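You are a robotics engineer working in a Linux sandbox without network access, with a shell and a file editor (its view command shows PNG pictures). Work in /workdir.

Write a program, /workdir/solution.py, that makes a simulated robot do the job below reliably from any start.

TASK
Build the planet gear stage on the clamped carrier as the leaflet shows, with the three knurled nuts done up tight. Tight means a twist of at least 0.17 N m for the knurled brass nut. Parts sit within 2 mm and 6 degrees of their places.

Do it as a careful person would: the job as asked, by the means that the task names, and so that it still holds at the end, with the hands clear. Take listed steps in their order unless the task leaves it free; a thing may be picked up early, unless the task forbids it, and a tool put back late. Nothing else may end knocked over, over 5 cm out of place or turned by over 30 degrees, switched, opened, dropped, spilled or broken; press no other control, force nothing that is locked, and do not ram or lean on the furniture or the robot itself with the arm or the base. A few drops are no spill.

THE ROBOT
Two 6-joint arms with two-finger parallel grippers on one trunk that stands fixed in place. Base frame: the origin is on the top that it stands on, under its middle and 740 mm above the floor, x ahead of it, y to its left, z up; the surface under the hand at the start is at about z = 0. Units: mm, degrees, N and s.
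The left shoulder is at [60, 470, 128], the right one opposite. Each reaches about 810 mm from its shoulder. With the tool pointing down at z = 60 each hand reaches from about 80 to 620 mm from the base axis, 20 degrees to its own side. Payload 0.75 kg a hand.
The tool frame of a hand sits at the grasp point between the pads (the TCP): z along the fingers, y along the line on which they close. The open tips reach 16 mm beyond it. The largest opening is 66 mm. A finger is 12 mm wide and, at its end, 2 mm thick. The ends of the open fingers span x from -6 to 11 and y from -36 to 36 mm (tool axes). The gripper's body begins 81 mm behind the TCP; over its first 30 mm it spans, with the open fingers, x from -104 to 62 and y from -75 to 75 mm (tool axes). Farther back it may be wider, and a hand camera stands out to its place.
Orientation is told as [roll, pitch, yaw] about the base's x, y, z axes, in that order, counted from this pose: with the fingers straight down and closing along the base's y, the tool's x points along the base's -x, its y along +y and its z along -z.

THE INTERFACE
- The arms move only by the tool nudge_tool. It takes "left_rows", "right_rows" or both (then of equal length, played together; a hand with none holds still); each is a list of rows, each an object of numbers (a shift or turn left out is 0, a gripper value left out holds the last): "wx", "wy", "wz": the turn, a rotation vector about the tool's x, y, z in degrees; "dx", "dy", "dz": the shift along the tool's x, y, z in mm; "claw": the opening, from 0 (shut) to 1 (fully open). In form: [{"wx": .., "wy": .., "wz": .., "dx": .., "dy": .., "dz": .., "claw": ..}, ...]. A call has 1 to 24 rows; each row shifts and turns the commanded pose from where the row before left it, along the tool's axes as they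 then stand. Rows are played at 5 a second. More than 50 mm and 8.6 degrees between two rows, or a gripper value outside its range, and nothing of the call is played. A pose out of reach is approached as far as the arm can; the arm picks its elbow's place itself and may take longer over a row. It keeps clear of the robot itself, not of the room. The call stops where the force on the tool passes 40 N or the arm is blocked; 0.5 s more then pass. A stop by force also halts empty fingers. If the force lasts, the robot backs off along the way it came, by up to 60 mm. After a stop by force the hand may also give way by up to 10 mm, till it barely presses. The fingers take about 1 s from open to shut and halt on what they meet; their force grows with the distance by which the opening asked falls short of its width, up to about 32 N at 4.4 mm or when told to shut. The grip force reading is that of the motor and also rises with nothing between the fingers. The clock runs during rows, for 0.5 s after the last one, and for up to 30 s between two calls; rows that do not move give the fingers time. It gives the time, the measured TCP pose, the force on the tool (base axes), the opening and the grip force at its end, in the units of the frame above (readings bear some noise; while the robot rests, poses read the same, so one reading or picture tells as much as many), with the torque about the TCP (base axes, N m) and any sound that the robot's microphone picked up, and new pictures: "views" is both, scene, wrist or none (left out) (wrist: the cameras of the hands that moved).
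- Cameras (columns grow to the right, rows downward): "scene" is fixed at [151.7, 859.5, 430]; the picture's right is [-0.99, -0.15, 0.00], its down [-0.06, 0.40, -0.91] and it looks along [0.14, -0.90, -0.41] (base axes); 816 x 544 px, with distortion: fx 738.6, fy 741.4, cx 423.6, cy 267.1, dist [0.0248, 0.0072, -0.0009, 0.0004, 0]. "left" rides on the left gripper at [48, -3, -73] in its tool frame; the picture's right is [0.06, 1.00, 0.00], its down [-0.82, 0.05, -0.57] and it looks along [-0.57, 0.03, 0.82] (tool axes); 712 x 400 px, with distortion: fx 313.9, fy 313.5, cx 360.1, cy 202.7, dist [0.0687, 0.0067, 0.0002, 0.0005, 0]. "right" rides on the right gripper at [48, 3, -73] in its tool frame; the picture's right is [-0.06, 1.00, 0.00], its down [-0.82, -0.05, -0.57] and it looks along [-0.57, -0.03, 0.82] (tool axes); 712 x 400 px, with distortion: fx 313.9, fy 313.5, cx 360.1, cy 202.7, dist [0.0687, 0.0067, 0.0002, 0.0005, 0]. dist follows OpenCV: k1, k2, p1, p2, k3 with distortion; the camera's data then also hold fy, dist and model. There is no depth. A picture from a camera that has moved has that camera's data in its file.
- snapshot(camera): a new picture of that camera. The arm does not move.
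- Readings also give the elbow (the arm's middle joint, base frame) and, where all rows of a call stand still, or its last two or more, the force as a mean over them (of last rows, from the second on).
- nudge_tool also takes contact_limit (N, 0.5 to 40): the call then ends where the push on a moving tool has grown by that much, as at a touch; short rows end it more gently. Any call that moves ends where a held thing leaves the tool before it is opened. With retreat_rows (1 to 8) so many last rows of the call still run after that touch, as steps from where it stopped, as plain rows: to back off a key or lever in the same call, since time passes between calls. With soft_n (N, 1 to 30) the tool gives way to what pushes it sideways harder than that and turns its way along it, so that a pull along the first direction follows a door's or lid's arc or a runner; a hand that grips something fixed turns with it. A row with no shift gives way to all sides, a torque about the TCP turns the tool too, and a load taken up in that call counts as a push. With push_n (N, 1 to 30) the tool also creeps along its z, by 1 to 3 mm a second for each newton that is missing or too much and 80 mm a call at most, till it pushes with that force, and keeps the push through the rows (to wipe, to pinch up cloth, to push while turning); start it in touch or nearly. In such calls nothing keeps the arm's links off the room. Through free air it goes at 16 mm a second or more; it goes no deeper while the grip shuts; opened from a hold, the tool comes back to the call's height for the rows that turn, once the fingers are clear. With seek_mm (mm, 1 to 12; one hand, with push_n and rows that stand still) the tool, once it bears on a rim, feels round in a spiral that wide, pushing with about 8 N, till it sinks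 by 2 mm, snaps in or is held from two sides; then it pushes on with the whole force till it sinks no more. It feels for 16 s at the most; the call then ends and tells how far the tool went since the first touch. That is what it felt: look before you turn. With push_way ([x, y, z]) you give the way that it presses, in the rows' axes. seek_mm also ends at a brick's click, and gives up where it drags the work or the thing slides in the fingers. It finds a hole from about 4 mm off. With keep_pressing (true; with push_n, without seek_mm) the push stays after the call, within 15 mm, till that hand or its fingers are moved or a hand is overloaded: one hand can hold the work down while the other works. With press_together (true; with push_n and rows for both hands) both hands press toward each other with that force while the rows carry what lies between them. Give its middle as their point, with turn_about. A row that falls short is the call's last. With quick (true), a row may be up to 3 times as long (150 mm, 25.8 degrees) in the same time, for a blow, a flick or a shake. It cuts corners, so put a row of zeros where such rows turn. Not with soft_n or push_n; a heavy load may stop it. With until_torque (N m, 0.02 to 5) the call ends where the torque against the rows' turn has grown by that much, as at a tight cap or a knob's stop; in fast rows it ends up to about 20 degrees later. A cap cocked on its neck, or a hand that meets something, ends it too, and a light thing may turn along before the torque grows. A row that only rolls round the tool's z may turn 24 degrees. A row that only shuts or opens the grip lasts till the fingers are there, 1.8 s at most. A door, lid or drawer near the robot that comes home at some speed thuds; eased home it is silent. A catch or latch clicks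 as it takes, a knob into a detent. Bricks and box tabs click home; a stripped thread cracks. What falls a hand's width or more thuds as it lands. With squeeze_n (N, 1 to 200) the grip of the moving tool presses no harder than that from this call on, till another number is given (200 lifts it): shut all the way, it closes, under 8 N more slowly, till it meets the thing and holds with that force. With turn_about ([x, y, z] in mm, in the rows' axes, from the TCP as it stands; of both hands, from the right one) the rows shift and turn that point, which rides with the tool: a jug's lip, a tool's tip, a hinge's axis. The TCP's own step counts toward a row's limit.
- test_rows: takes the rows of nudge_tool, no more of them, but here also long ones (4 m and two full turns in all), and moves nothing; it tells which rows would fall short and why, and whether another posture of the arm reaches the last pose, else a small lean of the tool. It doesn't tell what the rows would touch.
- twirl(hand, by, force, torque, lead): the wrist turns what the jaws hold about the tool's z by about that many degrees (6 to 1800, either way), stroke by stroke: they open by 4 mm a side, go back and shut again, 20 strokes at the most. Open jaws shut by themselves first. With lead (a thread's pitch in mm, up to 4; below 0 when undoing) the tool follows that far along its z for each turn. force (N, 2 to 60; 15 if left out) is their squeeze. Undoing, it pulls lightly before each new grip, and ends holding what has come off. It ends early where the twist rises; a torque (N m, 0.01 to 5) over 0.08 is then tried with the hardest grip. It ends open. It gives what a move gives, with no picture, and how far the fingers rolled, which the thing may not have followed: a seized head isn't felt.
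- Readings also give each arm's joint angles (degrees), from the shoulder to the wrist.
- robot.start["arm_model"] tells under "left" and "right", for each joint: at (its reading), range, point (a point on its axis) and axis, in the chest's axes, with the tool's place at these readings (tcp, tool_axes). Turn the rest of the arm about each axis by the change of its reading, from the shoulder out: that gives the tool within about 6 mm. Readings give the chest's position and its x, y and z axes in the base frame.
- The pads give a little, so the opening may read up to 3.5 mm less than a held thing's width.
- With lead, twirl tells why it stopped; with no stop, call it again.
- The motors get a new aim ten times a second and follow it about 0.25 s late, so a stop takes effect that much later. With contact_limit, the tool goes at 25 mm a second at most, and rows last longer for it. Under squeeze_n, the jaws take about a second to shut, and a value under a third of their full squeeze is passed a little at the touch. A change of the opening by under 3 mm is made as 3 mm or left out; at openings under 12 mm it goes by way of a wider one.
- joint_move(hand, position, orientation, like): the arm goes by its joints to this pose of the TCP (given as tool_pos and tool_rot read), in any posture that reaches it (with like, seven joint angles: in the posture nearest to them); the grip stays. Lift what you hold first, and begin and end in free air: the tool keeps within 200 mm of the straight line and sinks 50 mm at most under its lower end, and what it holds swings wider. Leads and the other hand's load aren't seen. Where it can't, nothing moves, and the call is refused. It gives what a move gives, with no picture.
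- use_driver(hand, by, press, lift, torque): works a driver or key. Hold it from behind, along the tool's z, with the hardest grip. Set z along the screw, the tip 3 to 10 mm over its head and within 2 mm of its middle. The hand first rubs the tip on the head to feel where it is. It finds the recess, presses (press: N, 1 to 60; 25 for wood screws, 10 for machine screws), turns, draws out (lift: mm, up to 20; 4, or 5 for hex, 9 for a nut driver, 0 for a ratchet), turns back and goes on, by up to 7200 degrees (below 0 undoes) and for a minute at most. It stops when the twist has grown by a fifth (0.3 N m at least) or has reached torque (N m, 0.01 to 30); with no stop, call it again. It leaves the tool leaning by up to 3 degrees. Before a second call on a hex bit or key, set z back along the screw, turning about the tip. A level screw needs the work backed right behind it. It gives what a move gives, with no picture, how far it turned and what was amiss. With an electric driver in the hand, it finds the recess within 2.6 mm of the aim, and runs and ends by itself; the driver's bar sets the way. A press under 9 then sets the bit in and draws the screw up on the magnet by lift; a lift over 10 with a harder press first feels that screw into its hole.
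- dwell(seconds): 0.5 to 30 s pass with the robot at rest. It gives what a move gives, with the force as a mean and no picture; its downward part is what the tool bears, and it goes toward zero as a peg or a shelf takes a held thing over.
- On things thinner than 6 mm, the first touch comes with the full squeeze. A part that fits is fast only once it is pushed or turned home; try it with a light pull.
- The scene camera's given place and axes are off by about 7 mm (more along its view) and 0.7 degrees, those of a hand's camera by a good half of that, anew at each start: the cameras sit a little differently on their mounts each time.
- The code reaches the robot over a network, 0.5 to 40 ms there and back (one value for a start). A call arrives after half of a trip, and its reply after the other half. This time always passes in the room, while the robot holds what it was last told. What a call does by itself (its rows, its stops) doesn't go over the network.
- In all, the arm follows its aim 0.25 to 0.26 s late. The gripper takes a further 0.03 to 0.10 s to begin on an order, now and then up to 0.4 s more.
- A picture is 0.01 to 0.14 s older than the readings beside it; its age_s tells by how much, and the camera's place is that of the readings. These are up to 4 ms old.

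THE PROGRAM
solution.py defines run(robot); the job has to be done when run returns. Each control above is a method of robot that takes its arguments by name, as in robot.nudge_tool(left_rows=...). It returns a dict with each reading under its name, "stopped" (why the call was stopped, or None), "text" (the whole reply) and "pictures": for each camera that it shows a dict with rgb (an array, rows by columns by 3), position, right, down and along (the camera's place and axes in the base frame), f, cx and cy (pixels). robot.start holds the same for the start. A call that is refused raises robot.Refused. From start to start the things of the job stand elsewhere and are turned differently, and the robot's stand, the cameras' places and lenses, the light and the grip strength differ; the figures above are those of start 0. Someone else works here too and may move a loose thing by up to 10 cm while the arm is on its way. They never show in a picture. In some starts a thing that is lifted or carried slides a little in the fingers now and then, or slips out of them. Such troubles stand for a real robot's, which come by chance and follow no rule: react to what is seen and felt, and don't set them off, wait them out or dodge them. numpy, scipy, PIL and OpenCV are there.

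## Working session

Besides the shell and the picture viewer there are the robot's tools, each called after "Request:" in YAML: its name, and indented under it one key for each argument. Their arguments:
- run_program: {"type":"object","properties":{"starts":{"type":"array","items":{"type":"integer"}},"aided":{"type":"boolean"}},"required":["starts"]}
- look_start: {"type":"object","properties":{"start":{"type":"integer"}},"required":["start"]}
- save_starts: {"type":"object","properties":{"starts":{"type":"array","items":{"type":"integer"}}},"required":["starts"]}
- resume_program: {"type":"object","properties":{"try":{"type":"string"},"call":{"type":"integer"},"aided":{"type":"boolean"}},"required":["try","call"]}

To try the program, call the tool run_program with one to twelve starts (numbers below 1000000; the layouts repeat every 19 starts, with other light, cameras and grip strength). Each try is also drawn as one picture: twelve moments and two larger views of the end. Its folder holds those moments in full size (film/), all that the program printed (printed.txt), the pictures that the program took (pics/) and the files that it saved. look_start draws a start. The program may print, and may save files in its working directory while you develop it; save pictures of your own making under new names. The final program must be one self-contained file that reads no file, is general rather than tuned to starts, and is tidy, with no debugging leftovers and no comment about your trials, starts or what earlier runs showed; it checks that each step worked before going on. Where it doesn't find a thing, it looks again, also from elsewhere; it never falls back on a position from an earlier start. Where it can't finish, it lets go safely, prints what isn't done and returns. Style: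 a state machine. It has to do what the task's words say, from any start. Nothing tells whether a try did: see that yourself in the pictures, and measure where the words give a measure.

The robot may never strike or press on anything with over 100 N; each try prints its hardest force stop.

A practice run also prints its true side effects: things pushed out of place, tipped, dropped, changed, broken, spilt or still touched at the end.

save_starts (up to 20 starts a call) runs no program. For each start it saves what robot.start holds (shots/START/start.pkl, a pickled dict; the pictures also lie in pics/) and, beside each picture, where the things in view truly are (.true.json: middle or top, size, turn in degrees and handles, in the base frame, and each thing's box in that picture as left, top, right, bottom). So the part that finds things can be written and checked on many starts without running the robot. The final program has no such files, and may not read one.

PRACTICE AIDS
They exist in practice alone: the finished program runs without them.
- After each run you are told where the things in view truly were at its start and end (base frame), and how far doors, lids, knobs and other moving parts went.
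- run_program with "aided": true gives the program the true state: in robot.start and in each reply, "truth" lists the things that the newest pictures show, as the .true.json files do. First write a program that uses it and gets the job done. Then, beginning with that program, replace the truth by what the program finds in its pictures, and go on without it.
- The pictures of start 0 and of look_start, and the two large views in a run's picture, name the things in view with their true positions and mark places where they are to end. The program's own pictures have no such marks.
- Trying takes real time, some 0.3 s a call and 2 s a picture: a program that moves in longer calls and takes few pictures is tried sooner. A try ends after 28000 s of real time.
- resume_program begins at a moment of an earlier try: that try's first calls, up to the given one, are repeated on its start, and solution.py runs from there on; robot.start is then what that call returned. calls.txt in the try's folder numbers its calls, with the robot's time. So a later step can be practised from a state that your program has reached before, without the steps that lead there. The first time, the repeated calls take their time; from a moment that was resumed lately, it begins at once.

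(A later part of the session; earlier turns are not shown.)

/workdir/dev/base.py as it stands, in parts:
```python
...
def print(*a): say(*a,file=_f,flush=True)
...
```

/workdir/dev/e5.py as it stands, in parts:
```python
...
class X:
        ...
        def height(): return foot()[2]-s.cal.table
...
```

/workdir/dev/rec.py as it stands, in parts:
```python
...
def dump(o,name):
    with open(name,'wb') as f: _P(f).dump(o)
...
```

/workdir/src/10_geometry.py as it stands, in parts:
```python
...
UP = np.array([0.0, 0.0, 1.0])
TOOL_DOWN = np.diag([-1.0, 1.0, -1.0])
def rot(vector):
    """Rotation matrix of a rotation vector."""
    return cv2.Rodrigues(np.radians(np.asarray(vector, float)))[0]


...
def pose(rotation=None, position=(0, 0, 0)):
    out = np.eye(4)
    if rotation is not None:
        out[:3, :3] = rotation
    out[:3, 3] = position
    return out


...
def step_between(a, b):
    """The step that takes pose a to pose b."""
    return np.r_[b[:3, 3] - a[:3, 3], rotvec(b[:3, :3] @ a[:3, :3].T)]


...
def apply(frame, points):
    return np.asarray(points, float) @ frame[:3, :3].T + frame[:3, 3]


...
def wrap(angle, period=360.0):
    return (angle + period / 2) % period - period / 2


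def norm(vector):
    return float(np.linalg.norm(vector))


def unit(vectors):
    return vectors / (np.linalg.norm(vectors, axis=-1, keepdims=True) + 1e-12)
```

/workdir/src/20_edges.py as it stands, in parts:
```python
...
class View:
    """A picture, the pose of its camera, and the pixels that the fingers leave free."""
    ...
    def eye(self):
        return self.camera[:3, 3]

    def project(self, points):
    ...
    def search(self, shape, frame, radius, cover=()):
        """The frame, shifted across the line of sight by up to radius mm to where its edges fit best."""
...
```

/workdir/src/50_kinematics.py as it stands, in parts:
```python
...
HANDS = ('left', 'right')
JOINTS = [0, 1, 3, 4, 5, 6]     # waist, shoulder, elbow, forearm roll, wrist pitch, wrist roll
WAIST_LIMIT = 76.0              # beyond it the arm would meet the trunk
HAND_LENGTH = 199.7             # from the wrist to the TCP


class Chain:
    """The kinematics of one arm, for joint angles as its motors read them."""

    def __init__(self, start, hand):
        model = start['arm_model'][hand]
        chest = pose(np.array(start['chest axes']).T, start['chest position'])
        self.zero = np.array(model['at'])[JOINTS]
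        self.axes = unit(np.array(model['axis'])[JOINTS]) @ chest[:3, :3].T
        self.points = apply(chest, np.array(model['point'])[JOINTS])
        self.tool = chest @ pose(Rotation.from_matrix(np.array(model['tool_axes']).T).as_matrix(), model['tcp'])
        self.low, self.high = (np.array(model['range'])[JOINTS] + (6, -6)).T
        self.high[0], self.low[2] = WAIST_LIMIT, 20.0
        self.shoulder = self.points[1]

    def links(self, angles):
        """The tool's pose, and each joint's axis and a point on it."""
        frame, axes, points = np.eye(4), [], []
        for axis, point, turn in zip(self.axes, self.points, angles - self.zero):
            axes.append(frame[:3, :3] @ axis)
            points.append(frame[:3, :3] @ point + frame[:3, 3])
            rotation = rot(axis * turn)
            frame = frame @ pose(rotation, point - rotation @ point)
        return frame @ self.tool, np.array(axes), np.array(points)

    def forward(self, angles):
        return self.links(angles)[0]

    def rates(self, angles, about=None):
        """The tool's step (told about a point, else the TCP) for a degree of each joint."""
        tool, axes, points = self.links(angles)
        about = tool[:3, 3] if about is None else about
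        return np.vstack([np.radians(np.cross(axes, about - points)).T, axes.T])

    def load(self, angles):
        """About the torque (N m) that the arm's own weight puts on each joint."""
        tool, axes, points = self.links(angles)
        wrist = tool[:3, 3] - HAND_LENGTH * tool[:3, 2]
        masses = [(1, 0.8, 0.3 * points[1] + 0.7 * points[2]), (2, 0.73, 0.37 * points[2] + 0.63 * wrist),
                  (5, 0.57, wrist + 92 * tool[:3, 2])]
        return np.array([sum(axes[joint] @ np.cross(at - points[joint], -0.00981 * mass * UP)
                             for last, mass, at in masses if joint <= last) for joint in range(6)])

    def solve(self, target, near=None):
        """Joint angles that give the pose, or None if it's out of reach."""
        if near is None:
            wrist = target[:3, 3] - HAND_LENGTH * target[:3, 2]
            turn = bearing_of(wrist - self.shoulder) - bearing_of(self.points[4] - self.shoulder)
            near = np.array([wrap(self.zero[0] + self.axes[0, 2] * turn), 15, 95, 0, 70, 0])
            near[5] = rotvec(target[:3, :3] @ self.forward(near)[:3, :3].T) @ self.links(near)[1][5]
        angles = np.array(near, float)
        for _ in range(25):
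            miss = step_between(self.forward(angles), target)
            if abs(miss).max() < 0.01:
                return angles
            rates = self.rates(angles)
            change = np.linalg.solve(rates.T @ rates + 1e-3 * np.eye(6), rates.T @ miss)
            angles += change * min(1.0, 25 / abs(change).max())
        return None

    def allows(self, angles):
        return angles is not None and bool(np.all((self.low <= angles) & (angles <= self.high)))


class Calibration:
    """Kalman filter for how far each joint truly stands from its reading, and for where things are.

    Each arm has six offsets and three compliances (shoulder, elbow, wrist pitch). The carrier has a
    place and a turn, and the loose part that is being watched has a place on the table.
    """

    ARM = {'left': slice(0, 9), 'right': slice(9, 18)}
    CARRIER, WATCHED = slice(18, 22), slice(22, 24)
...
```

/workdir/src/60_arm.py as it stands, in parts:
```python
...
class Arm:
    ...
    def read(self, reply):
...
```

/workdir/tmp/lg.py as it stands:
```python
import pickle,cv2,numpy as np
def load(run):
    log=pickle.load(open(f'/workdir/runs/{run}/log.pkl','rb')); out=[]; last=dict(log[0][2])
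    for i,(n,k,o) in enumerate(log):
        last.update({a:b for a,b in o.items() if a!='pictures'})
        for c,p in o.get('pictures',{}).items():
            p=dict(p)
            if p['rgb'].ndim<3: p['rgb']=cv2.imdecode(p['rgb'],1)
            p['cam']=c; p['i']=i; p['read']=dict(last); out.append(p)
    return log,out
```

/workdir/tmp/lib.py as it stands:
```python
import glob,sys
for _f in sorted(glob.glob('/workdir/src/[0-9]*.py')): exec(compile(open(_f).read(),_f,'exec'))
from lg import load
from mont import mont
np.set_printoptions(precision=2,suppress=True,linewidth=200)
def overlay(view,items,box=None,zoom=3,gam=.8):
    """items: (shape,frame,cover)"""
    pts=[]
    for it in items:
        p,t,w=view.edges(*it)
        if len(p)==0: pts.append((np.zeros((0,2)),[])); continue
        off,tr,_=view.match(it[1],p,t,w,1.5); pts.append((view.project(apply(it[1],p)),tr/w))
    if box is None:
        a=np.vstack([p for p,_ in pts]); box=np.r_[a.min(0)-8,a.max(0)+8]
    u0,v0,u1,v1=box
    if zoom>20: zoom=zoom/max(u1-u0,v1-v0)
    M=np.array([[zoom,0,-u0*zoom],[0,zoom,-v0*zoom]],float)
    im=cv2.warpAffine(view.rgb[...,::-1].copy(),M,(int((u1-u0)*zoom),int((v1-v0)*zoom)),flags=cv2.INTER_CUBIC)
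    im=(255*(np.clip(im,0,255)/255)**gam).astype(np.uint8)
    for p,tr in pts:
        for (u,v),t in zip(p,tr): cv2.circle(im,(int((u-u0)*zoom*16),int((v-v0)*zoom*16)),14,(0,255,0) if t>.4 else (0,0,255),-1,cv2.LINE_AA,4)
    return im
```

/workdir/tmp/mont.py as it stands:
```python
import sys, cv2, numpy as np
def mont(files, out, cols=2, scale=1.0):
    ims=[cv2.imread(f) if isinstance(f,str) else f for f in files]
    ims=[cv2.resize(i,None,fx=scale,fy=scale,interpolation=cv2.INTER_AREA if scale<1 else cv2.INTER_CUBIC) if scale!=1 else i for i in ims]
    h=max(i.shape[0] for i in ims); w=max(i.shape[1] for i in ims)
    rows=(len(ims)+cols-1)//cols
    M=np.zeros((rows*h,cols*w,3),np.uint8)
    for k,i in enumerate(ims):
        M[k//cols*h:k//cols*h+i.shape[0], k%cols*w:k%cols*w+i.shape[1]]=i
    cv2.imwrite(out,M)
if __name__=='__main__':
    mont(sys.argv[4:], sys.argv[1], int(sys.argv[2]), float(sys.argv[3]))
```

```bash
cd /workdir; for f in runs/00[234]_*/printed.txt; do echo $f $(wc -c < $f); done; cd tmp; python - <<'E'
import pickle,glob,re
for d in sorted(glob.glob('/workdir/runs/00[234]_*')):
    try: L=pickle.load(open(d+'/log.pkl','rb'))
    except Exception as e: continue
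    seen=0
    for i,(n,k,o) in enumerate(L):
        t=o.get('text','')
        if 'body' in t and seen<2:
            seen+=1
            print(d[-12:],i,n,[l[:420] for l in t.split('\n') if 'body' in l or 'joint ang' in l or 'tool_pos' in l])
E
```

```text
runs/002_start0/printed.txt 10686
runs/003_start0/printed.txt 3982
runs/003_start1/printed.txt 2916
runs/003_start10/printed.txt 2910
runs/003_start11/printed.txt 3845
runs/003_start14/printed.txt 3270
runs/003_start6/printed.txt 2913
runs/004_start0/printed.txt 0
runs/004_start1/printed.txt 0
runs/004_start10/printed.txt 0
runs/004_start13/printed.txt 0
s/002_start0 13 nudge_tool ['left_tool_pos: [179.1, 342.6, 55.1]', 'left_joint angles: [59.9, -31.1, 0.0, 154.8, -14.7, 50.2, 68.1]', "left hand out of reach, approached as far as the arm can: row 1 (row 1: the arm would meet the robot's body; short by 16.0 mm and 0.0 degrees)", 'right_tool_pos: [330.8, -330.1, 251.1]', 'right_joint angles: [27.4, -9.6, 0.0, 96.4, -0.1, 94.2, 27.1]']
s/003_start0 7 nudge_tool ['left_tool_pos: [107.1, 278.3, 203.9]', 'left_joint angles: [76.1, -24.9, 0.0, 119.5, 0.0, 93.9, -1.2]', "left hand out of reach, approached as far as the arm can: row 2 (row 2: the arm would meet the robot's body; short by 14.0 mm and 4.0 degrees)", 'right_tool_pos: [106.6, -276.2, 202.1]', 'right_joint angles: [76.7, -24.6, 0.0, 119.5, -0.2, 93.4, -0.7]', "right hand out of reach, approached as far as the arm can: row 2 (row 2: the arm would meet the robot's body; short by 12.0 mm and 4.0 degrees)"]
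s/003_start1 7 nudge_tool ['left_tool_pos: [105.7, 277.2, 202.3]', 'left_joint angles: [76.8, -24.7, 0.0, 119.6, -0.1, 93.7, 0.3]', "left hand out of reach, approached as far as the arm can: row 2 (row 2: the arm would meet the robot's body; short by 14.0 mm and 4.0 degrees)", 'right_tool_pos: [107.0, -278.8, 200.9]', 'right_joint angles: [76.2, -24.9, 0.0, 120.0, 0.0, 93.5, -0.2]', "right hand out of reach, approached as far as the arm can: row 2 (row 2: the arm would meet the robot's body; short by 15.0 mm and 4.0 degrees)"]
/003_start10 7 nudge_tool ['left_tool_pos: [106.7, 277.6, 205.8]', 'left_joint angles: [76.6, -25.0, 0.0, 119.1, -0.2, 94.0, -0.8]', "left hand out of reach, approached as far as the arm can: row 2 (row 2: the arm would meet the robot's body; short by 13.0 mm and 4.0 degrees)", 'right_tool_pos: [106.4, -276.4, 205.1]', 'right_joint angles: [76.4, -24.6, 0.0, 119.0, 0.1, 94.0, -0.3]', "right hand out of reach, approached as far as the arm can: row 2 (row 2: the arm would meet the robot's body; short by 14.0 mm and 4.0 degrees)"]
/003_start11 7 nudge_tool ['left_tool_pos: [107.2, 276.6, 202.9]', 'left_joint angles: [76.4, -24.4, 0.0, 119.3, -0.1, 93.8, -0.3]', "left hand out of reach, approached as far as the arm can: row 2 (row 2: the arm would meet the robot's body; short by 16.0 mm and 4.0 degrees)", 'right_tool_pos: [106.5, -280.1, 203.1]', 'right_joint angles: [76.3, -25.2, 0.0, 119.9, -0.1, 93.9, -0.3]', "right hand out of reach, approached as far as the arm can: row 2 (row 2: the arm would meet the robot's body; short by 15.0 mm and 4.0 degrees)"]
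/003_start14 7 nudge_tool ['left_tool_pos: [107.2, 277.7, 203.7]', 'left_joint angles: [76.2, -24.8, 0.0, 119.4, 0.0, 93.9, -0.5]', "left hand out of reach, approached as far as the arm can: row 2 (row 2: the arm would meet the robot's body; short by 15.0 mm and 4.0 degrees)", 'right_tool_pos: [107.5, -278.1, 202.2]', 'right_joint angles: [76.3, -24.7, 0.0, 119.6, -0.2, 93.7, -1.0]', "right hand out of reach, approached as far as the arm can: row 2 (row 2: the arm would meet the robot's body; short by 13.0 mm and 4.0 degrees)"]
s/003_start6 7 nudge_tool ['left_tool_pos: [106.7, 275.3, 203.4]', 'left_joint angles: [76.7, -24.4, 0.0, 119.1, -0.1, 93.7, -1.0]', "left hand out of reach, approached as far as the arm can: row 2 (row 2: the arm would meet the robot's body; short by 12.0 mm and 4.0 degrees)", 'right_tool_pos: [107.0, -278.1, 201.1]', 'right_joint angles: [76.4, -24.8, 0.0, 119.9, -0.2, 93.4, -0.8]', "right hand out of reach, approached as far as the arm can: row 2 (row 2: the arm would meet the robot's body; short by 14.0 mm and 4.0 degrees)"]
s/004_start0 4 test_rows ["left hand would fall short: row 1 (row 1: the arm would meet the robot's body; short by 8.0 mm and 2.0 degrees; no clear posture reaches the last pose from here; it does with the tool turned by [-3.0, 15.0, 0.0] degrees about the base axes)"]
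s/004_start0 5 test_rows ["left hand would fall short: row 1 (row 1: the arm would meet the robot's body; short by 36.0 mm and 9.0 degrees; no clear posture reaches the last pose from here; it does with the tool turned by [0.0, 15.0, 0.0] degrees about the base axes)"]
s/004_start1 17 nudge_tool ['left_tool_pos: [163.9, 36.4, 138.7]', 'left_joint angles: [76.8, 15.5, 0.0, 86.7, -0.7, 73.5, 0.0]', "left hand out of reach, approached as far as the arm can: row 13 (row 13: the arm would meet the robot's body; short by 4.0 mm and 0.0 degrees)", 'right_tool_pos: [328.5, -429.3, 154.5]', 'right_joint angles: [8.6, -17.8, 0.0, 123.0, 0.0, 69.9, 5.2]']
s/004_start1 18 nudge_tool ['left_tool_pos: [166.3, 26.3, 131.3]', 'left_joint angles: [76.8, 18.5, 0.0, 83.6, -0.7, 74.6, 0.0]', "left hand out of reach, approached as far as the arm can: row 1 (row 1: the arm would meet the robot's body; short by 18.0 mm and 1.0 degrees)", 'right_tool_pos: [328.6, -429.3, 154.5]', 'right_joint angles: [8.6, -17.8, 0.0, 123.0, 0.0, 69.9, 5.2]']
```

```bash
cd /workdir/tmp; python - <<'E'
import pickle,re
L=pickle.load(open('/workdir/runs/004_start0/log.pkl','rb'))
T=[o['text'] for n,k,o in L if n=='test_rows']
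i=0
for z in (60,130,200):
    for rr in (140,200,300,400,480):
        row=[]
        for az in (70,80,90,100,110):
            t=T[i]; i+=1
            m=re.search(r'row 1: (.*?); short by ([\d.]+) mm and ([\d.]+)',t); l=re.search(r'turned by (\[.*?\])',t)
            row.append('ok' if not m else '%s %s/%s %s%s'%(m[1][-4:],m[2][:-2],m[3][:-2],l[1].replace('.0','') if l else '','' if 'no clear' in t else 'OTHER'))
        print(z,rr,' | '.join(row))
print(set(re.sub(r'[-\d.]+','',t) for t in T))
E
```

```text
60 140 ok | body 8/2 [-3, 15, 0] | body 36/9 [0, 15, 0] | body 93/25 [5, 30, 0] | body 134/37 [10, 28, 0]
60 200 ok | body 13/3 [-3, 15, 0] | body 53/12 [0, 15, 0] | body 87/22 [5, 30, 0] | body 119/30 
60 300 ok | body 22/4 [-3, 15, 0] | body 85/17 [0, 30, 0] | body 139/29  | body 184/40 
60 400 ok | body 35/6 [-3, 15, 0] | body 124/21 [0, 30, 0] | body 196/35  | body 254/47 
60 480 ok | body 45/7 [-3, 15, 0] | body 159/24  | body 246/39  | body 314/52 
130 140 ok | body 8/2 [-3, 15, 0] | body 34/9 [0, 15, 0] | body 58/16 [5, 30, 0] | body 79/23 [10, 28, 0]
130 200 ok | body 13/3 [-3, 15, 0] | body 50/12 [0, 15, 0] | body 84/22 [5, 30, 0] | body 114/30 
130 300 ok | body 21/4 [-3, 15, 0] | body 82/17 [0, 30, 0] | body 134/29  | body 179/40 
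130 400 ok | body 34/6 [-3, 15, 0] | body 120/21 [0, 30, 0] | body 191/35  | body 249/47 
130 480 ok | body 44/7 [-3, 15, 0] | body 156/24  | body 241/39  | body 308/52 
200 140 ok | body 8/2 [-3, 15, 0] | body 33/9 [0, 15, 0] | body 56/16 [5, 30, 0] | body 78/23 [10, 28, 0]
200 200 ok | body 12/3 [-3, 15, 0] | body 49/12 [0, 15, 0] | body 82/22 [5, 30, 0] | body 113/30 
200 300 ok | body 21/4 [-3, 15, 0] | body 81/17 [0, 30, 0] | body 133/29  | body 177/40 
200 400 ok | body 33/6 [-3, 15, 0] | body 119/21 [0, 30, 0] | body 190/35  | body 247/47 
200 480 ok | body 44/7 [-3, 15, 0] | body 155/24  | body 240/39  | body 308/53 
{'every row is in reach', "left hand would fall short: row  (row : the arm would meet the robot's body; short by  mm and  degrees; no clear posture reaches the last pose from here; it does with the tool turned by [, , ] degrees about the base axes)", "left hand would fall short: row  (row : the arm would meet the robot's body; short by  mm and  degrees; no clear posture reaches the last pose from here)"}
```

```bash
cd /workdir/tmp; rm -f a.png; python - <<'E'
from lib import *
import pickle
ims=[]
for st in (0,3,7,11,12,16):
    s=pickle.load(open(f'/workdir/shots/{st}/start.pkl','rb')); v=View(s['pictures']['scene'])
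    T=pose(Rotation.from_euler('xyz',s['left_tool_rot'],degrees=True).as_matrix()@TOOL_DOWN,s['left_tool_pos'])
    c=v.project(apply(T,[0,0,-70])); im=(255*(np.clip(v.rgb[...,::-1],0,255)/255)**.5).astype(np.uint8)
    z=2.2; M=np.array([[z,0,240-c[0]*z],[0,z,240-c[1]*z]]); im=cv2.warpAffine(im,M,(480,480),flags=cv2.INTER_CUBIC)
    for p,col in (([0,0,0],(0,0,255)),([48,0,-73],(255,0,0)),([62,0,-81],(0,255,255)),([62,0,-111],(0,255,255)),([-104,0,-81],(0,255,255)),([-104,0,-111],(0,255,255)),([0,0,-81],(0,255,0))):
        u=(v.project(apply(T,p))-c)*z+240; cv2.circle(im,tuple(int(a) for a in u),3,col,-1)
    ims.append(im); print(st,s['left_tool_pos'],v.eye)
mont(ims,'a.png',3)
E
```

```text
0 [277.2, 78.7, 270.6] [151.7 859.5 430. ]
3 [348.6, 51.1, 235.0] [-458.2  812.8  703.4]
7 [316.8, 155.9, 236.0] [  -3.7 -908.3  503. ]
11 [315.6, 159.5, 290.2] [-85.  870.9 458.8]
12 [322.6, 142.7, 235.9] [-473.3  685.7  441.6]
16 [333.8, 113.1, 235.2] [189.3 868.6 521.1]
```

View /workdir/tmp/a.png

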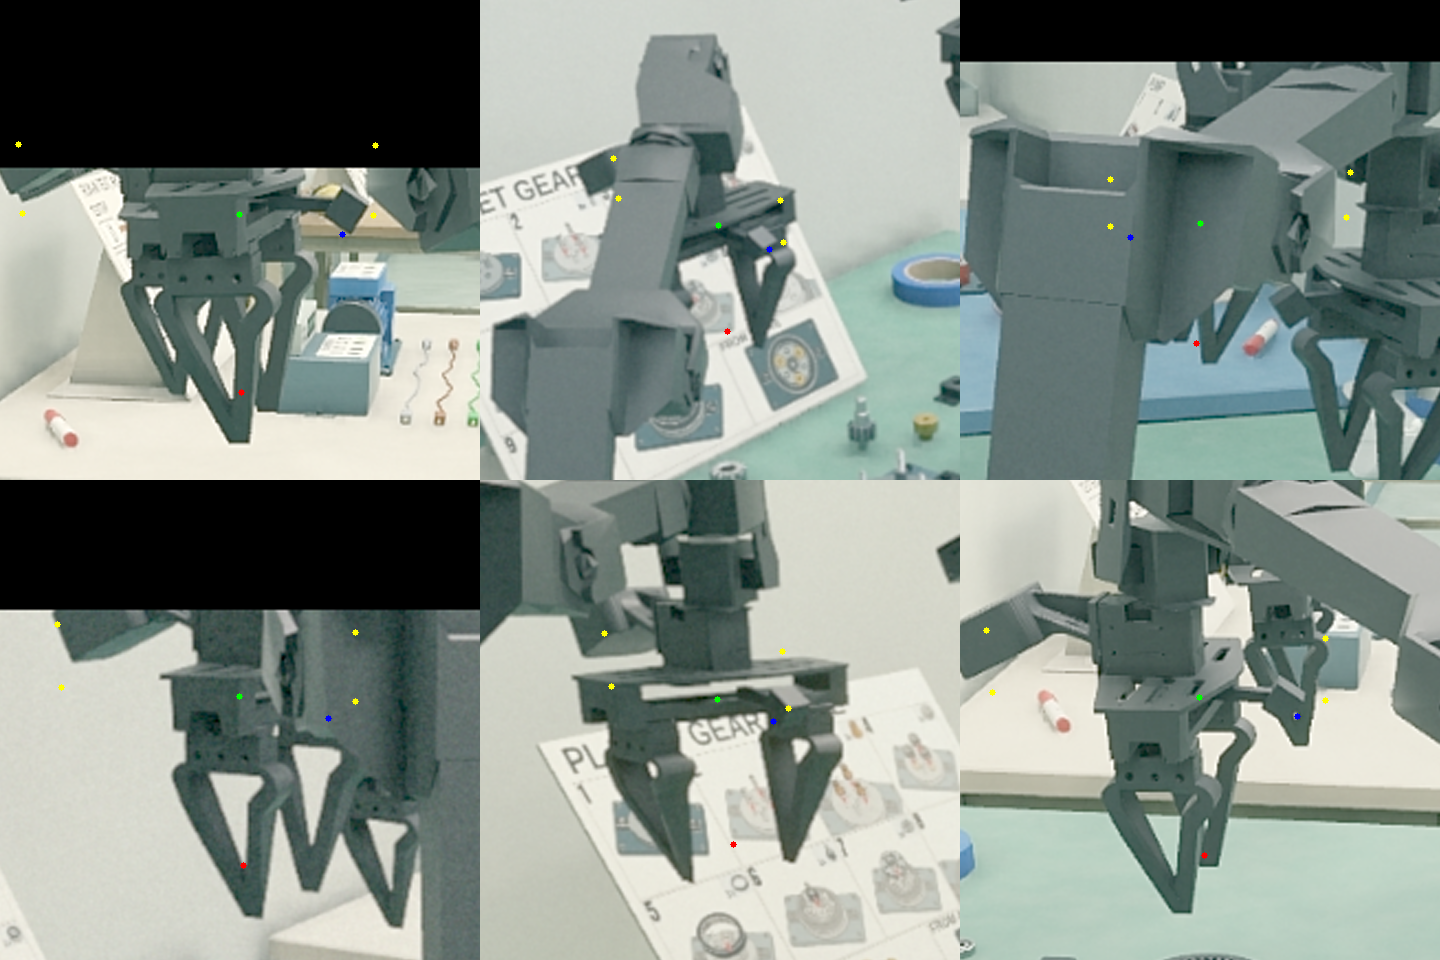

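```bash
cd /workdir
cd tmp; cat > lagfit.py <<'E'
from lib import *
import pickle
from scipy.optimize import least_squares
def tp(o,h): return pose(Rotation.from_euler('xyz',o[h+'_tool_rot'],degrees=True).as_matrix()@TOOL_DOWN,o[h+'_tool_pos'])
out=[]
for run in ['010_start19','010_start23','010_start25','008_start0','008_start9']:
    L=pickle.load(open(f'/workdir/runs/{run}/log.pkl','rb')); st=L[0][2]
    for h in HANDS:
        ch=Chain(st,h); rel=np.eye(4); S=[]; q0=np.array(st[h+'_joint angles'])[JOINTS]
        for i,(n,k,o) in enumerate(L[1:],1):
            if n!='nudge_tool' and n!='snapshot': break
            if h+'_rows' not in k: continue
            if o['stopped'] or any('out of reach' in x for x in o) or 'push_n' in k: break
            rels=[rel]
            for r in k[h+'_rows']:
                rel=rel@pose(rot([r.get(x,0) for x in('wx','wy','wz')]),[r.get(x,0) for x in('dx','dy','dz')]); rels.append(rel)
            q=np.array(o[h+'_joint angles'])[JOINTS]; T=tp(o,h)
            S.append((i,rel,q,q0,T,rels,len(k[h+'_rows']))); q0=q
        if len(S)<30: continue
        # start command: nominal rot 0
        T0=tp(st,h)
        def lags(p):
            C0=pose(rot(p[3:])@TOOL_DOWN,T0[:3,3]+p[:3])
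            return np.array([np.linalg.solve(J,step_between(T,C0@rel)) for (i,rel,q,q0,T,_,_),J in zip(S,Js)])
        Js=[ch.rates(s[2]) for s in S]; load=np.array([ch.load(s[2]) for s in S]); d=np.array([s[2]-s[3] for s in S]); big=abs(d)>.7; free=np.array([s[4][2,3]>95 for s in S])
        def res(p):
            l=lags(p); r=[]
            for j in range(6):
                m=big[:,j]&free; A=np.c_[np.sign(d[:,j]),load[:,j],np.sign(d[:,j])*abs(load[:,j])][m]; c=np.linalg.lstsq(A,l[m,j],rcond=1e-3)[0]; r+=list(l[m,j]-A@c)
            return np.array(r)
        p=least_squares(res,np.zeros(6),loss='soft_l1',f_scale=.2).x; l=lags(p)
        print(run,h,len(S),'start cmd',p,'model-vs-read',np.abs([step_between(ch.forward(s[2]),s[4]) for s in S]).max(0))
        out.append(dict(run=run,h=h,lag=l,load=load,d=d,free=free,q=np.array([s[2] for s in S]),i=[s[0] for s in S],n=[s[6] for s in S]))
pickle.dump(out,open('lag.pkl','wb'))
for o in out:
    s=''
    for j in range(6):
        m=(abs(o['d'][:,j])>.7)&o['free']; sg=np.sign(o['d'][:,j]); A=np.c_[sg,o['load'][:,j]*(j in(1,2,4))][m]; c=np.linalg.lstsq(A,o['lag'][m,j],rcond=1e-3)[0]; s+=' | %5.2f %5.2f sd%.2f'%(*c,np.std(o['lag'][m,j]-A@c))
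    print(o['run'][4:],o['h'][0],s)
print(np.vstack([o['load'] for o in out]).mean(0))
E
python lagfit.py
```

```text
010_start19 left 101 start cmd [ 0.16  0.56  6.52 -0.12  0.02 -0.45] model-vs-read [0.94 0.82 1.   0.16 0.15 0.16]
010_start19 right 75 start cmd [ 1.59 -0.4   5.47 -0.31 -0.52  0.27] model-vs-read [0.76 0.72 0.68 0.14 0.1  0.11]
010_start23 left 189 start cmd [-1.39 -1.73  4.71  0.18  0.2  -1.  ] model-vs-read [0.72 0.62 0.79 0.15 0.13 0.12]
010_start23 right 85 start cmd [ 1.02  0.08  2.76 -0.1   0.34  0.3 ] model-vs-read [0.69 0.74 0.7  0.12 0.14 0.11]
010_start25 left 124 start cmd [-0.25  0.7   3.81  0.15  0.12 -0.14] model-vs-read [0.83 0.63 1.04 0.13 0.11 0.13]
008_start0 left 203 start cmd [ 2.27 -0.24  8.35 -0.14 -0.71 -0.38] model-vs-read [0.97 0.84 0.72 0.19 0.16 0.12]
008_start0 right 90 start cmd [ 0.52  0.43  4.35 -0.09 -0.02  0.18] model-vs-read [0.83 0.72 0.9  0.12 0.14 0.14]
008_start9 left 170 start cmd [-1.26  0.09 10.12 -0.34 -0.26 -0.28] model-vs-read [0.77 0.71 0.87 0.16 0.12 0.14]
008_start9 right 64 start cmd [-1.07 -1.2   4.77 -0.21 -0.01  0.28] model-vs-read [0.61 0.55 0.73 0.15 0.1  0.14]
start19 l  |  0.18  0.00 sd0.15 |  0.71 -0.14 sd0.42 |  0.38 -0.06 sd0.44 |  0.04  0.00 sd0.14 |  0.10 -2.05 sd0.31 |  0.07  0.00 sd0.26
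start19 r  | -0.03  0.00 sd0.16 |  0.72 -0.17 sd0.37 |  0.00 -0.18 sd0.45 |  0.15  0.00 sd0.14 |  0.10 11.57 sd0.31 |  0.12  0.00 sd0.21
start23 l  |  0.13  0.00 sd0.30 |  0.72 -0.09 sd0.60 |  0.51 -0.12 sd0.66 |  0.05  0.00 sd0.13 |  0.15 -3.36 sd0.41 |  0.04  0.00 sd0.35
start23 r  |  0.05  0.00 sd0.21 |  0.49 -0.06 sd0.60 |  0.42 -0.13 sd0.48 | -0.05  0.00 sd0.16 |  0.26 11.33 sd0.28 |  0.10  0.00 sd0.27
start25 l  |  0.09  0.00 sd0.24 |  0.63 -0.15 sd0.66 |  0.29  0.03 sd0.82 |  0.07  0.00 sd0.16 |  0.09 -2.94 sd0.47 |  0.13  0.00 sd0.24
start0 l  |  0.15  0.00 sd0.21 |  0.81 -0.14 sd0.77 |  0.49 -0.29 sd1.17 |  0.31  0.00 sd0.26 |  0.28 -6.34 sd0.63 |  0.14  0.00 sd0.33
start0 r  |  0.07  0.00 sd0.18 |  0.72 -0.14 sd0.36 |  0.29 -0.13 sd0.43 | -0.00  0.00 sd0.16 |  0.15 11.09 sd0.28 |  0.10  0.00 sd0.24
start9 l  |  0.04  0.00 sd0.23 |  0.71 -0.17 sd0.40 |  0.32 -0.20 sd0.69 |  0.11  0.00 sd0.14 |  0.12  1.72 sd0.44 |  0.07  0.00 sd0.25
start9 r  |  0.06  0.00 sd0.19 |  0.81 -0.17 sd0.43 |  0.35 -0.08 sd0.72 |  0.10  0.00 sd0.16 |  0.12  4.39 sd0.44 |  0.06  0.00 sd0.39
[0.   6.69 2.95 0.01 0.02 0.  ]
```

```bash
cd /workdir/tmp; rm -f a.png; cat > lagplot.py <<'E'
import pickle,numpy as np,cv2
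O=pickle.load(open('lag.pkl','rb'))
W,H=470,300; im=np.full((H*3,W*3,3),255,np.uint8)
for r,k in enumerate((0,2,3)):
    o=O[k]
    for c,j in enumerate((1,2,4)):
        X=lambda x:int(c*W+x*(W-20)/len(o['lag'])+10); Y=lambda y:int(r*H+H/2-y*45)
        for y in range(-3,4): cv2.line(im,(c*W,Y(y)),(c*W+W-5,Y(y)),(0,0,0) if y==0 else (210,210,210))
        for i,(l,d,f) in enumerate(zip(o['lag'][:,j],o['d'][:,j],o['free'])):
            col=(0,0,255) if d>.5 else (255,0,0) if d<-.5 else (150,150,150)
            cv2.circle(im,(X(i),Y(l)),4 if abs(d)>8 else 2,col,-1 if f else 1)
        cv2.putText(im,'%s %s j%d'%(o['run'],o['h'],j),(c*W+10,r*H+15),0,.5,(0,0,0))
cv2.imwrite('a.png',im)
E
python lagplot.py
```

```text
(no output)
```

View /workdir/tmp/a.png

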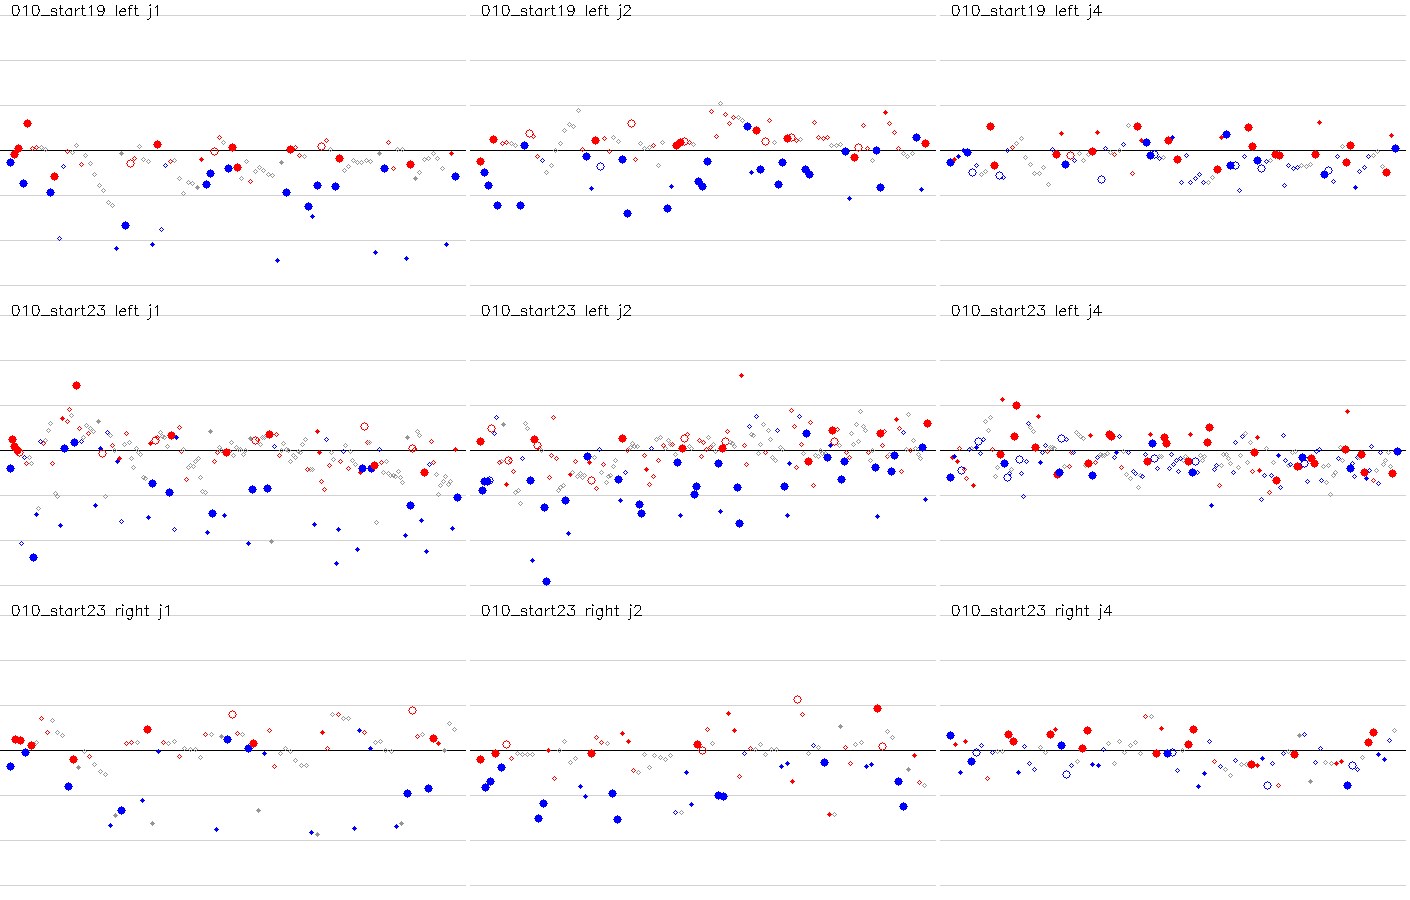

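```bash
cd /workdir; mkdir -p old; cp -r src old/src_v1; python - <<'E'
import re
p='src/50_kinematics.py'; s=open(p).read()
a=s.index("class Chain:"); b=s.index("class Calibration:")
new='''class Chain:
    """The kinematics of one arm, for joint angles as its motors read them."""

    LOW = np.array([-60.0, -70.0, 20.0, -110.0, 12.0, -168.0])
    HIGH = np.array([75.5, 64.0, 165.0, 110.0, 118.0, 168.0])     # farther in, the waist meets the trunk

    def __init__(self, start, hand):
        model = start['arm_model'][hand]
        chest = pose(np.array(start['chest axes']).T, start['chest position'])
        self.zero = np.array(model['at'])[JOINTS]
        self.axes = unit(np.array(model['axis'])[JOINTS]) @ chest[:3, :3].T
        self.points = apply(chest, np.array(model['point'])[JOINTS])
        self.tool = chest @ pose(Rotation.from_matrix(np.array(model['tool_axes']).T).as_matrix(), model['tcp'])
        self.shoulder = self.points[1]
        self.upper, self.lower = norm(self.points[2] - self.shoulder), norm(wrist_of(self.tool) - self.points[2])
        self.home = self.posture(self.tool)
        self.signs = np.sign(wrap(self.posture(self.forward(self.zero + 1)) - self.home))

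    def links(self, angles):
        """The tool's pose, and each joint's axis and a point on it."""
        frame, axes, points = np.eye(4), [], []
        for axis, point, turn in zip(self.axes, self.points, angles - self.zero):
            axes.append(frame[:3, :3] @ axis)
            points.append(frame[:3, :3] @ point + frame[:3, 3])
            rotation = rot(axis * turn)
            frame = frame @ pose(rotation, point - rotation @ point)
        return frame @ self.tool, np.array(axes), np.array(points)

    def forward(self, angles):
        return self.links(angles)[0]

    def rates(self, angles, about=None):
        """The tool's step (told about a point, else the TCP) for a degree of each joint."""
        tool, axes, points = self.links(angles)
        about = tool[:3, 3] if about is None else about
        return np.vstack([np.radians(np.cross(axes, about - points)).T, axes.T])

    def load(self, angles):
        """About the torque (N m) that the arm's own weight puts on each joint."""
        tool, axes, points = self.links(angles)
        wrist = wrist_of(tool)
        masses = [(1, 0.8, 0.3 * points[1] + 0.7 * points[2]), (2, 0.73, 0.37 * points[2] + 0.63 * wrist),
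                  (5, 0.57, wrist + 92 * tool[:3, 2])]
        return np.array([sum(axes[joint] @ np.cross(at - points[joint], -0.00981 * mass * UP)
                             for last, mass, at in masses if joint <= last) for joint in range(6)])

    def posture(self, tools):
        """The angles between the links, elbow up, for one or many poses of the tool."""
        reach = wrist_of(tools) - self.shoulder
        out, length = unit(reach * (1, 1, 0)), np.linalg.norm(reach, axis=-1)
        bend = np.arccos(np.clip((length ** 2 - self.upper ** 2 - self.lower ** 2) / (2 * self.upper * self.lower), -1, 1))
        rise = (np.arcsin(reach[..., 2] / length)
                + np.arctan2(self.lower * np.sin(bend), self.upper + self.lower * np.cos(bend)))
        fore = out * np.cos(rise - bend)[..., None] + UP * np.sin(rise - bend)[..., None]
        side, along, across = np.cross(UP, out), tools[..., :3, 2], tools[..., :3, 1]
        hinge = unit(np.cross(fore, along))
        return np.degrees(np.stack([np.arctan2(out[..., 1], out[..., 0]), rise, bend,
                                    np.arctan2(dot(np.cross(side, hinge), fore), dot(side, hinge)),
                                    np.arccos(np.clip(dot(fore, along), -1, 1)),
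                                    np.arctan2(dot(np.cross(hinge, across), along), dot(hinge, across))], -1))

    def solve(self, tools):
        """The joint angles for one or many poses; the elbow is straight where they lie too far."""
        return wrap(self.zero + self.signs * (self.posture(tools) - self.home))

    def margins(self, angles):
        return np.minimum(angles - self.LOW, self.HIGH - angles)


'''
s=s[:a]+new+s[b:]
s=s.replace('''WAIST_LIMIT = 76.0              # beyond it the arm would meet the trunk
HAND_LENGTH = 199.7             # from the wrist to the TCP
''','''HAND_LENGTH = 199.7             # from the wrist to the TCP


def wrist_of(tools):
    return tools[..., :3, 3] - HAND_LENGTH * tools[..., :3, 2]
''')
open(p,'w').write(s)
p='src/10_geometry.py'; s=open(p).read()
s=s.replace('''def unit(vectors):''','''def dot(a, b):
    return (a * b).sum(-1)


def unit(vectors):''')
open(p,'w').write(s)
E
cd tmp; python - <<'E'
from lib import *
import pickle
rng=np.random.default_rng(0)
for st in (0,3,7,11):
  s=pickle.load(open(f'/workdir/shots/{st}/start.pkl','rb'))
  for h in HANDS:
    c=Chain(s,h); Q=rng.uniform(c.LOW+(0,30,5,0,0,0),c.HIGH-(0,0,20,0,0,0),(300,6)); T=np.array([c.forward(q) for q in Q]); ok=np.linalg.norm((wrist_of(T)-c.shoulder)[:,:2],axis=1)>100
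    S=c.solve(T); e=np.array([step_between(c.forward(a),t) for a,t in zip(S,T)])[ok]
    print(h,c.signs,c.upper,c.lower,c.shoulder,np.percentile(abs(S-Q)[ok],95,axis=0),np.percentile(abs(e),95,axis=0))
E
```

```text
left [-1. -1.  1. -1.  1. -1.] 305.87358499877035 299.9301552822482 [ 60.3 469.9 127.9] [0.02 0.06 0.12 0.17 0.08 0.15] [0.23 0.22 0.2  0.08 0.08 0.08]
right [ 1. -1.  1.  1.  1.  1.] 305.8774591237478 299.86573455946746 [  60.3 -470.1  127.9] [0.03 0.08 0.17 0.21 0.12 0.21] [0.16 0.14 0.12 0.07 0.07 0.08]
left [-1. -1.  1. -1.  1. -1.] 305.9006701529109 299.8841396932086 [ 59.9 470.  128. ] [0.04 0.06 0.12 0.2  0.1  0.18] [0.15 0.17 0.13 0.07 0.07 0.08]
right [ 1. -1.  1.  1.  1.  1.] 305.9143997918372 299.9046581197919 [  59.9 -470.   128. ] [0.05 0.1  0.18 0.23 0.12 0.21] [0.26 0.3  0.19 0.08 0.07 0.09]
left [-1. -1.  1. -1.  1. -1.] 305.9276548466974 299.9249312512491 [ 60.1 470.1 128. ] [0.04 0.07 0.12 0.18 0.11 0.17] [0.13 0.15 0.14 0.08 0.07 0.08]
right [ 1. -1.  1.  1.  1.  1.] 305.8705935522407 299.95296856285876 [  60.1 -469.9  128. ] [0.02 0.03 0.06 0.16 0.08 0.16] [0.21 0.22 0.24 0.08 0.08 0.08]
left [-1. -1.  1. -1.  1. -1.] 305.90681587699214 299.97962096632136 [ 60.  470.2 128.1] [0.04 0.03 0.06 0.16 0.08 0.13] [0.22 0.24 0.22 0.08 0.07 0.08]
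right [ 1. -1.  1.  1.  1.  1.] 305.8675039947853 299.98169952766744 [  60.  -469.8  128.1] [0.04 0.09 0.17 0.2  0.13 0.21] [0.19 0.21 0.19 0.08 0.07 0.09]
```

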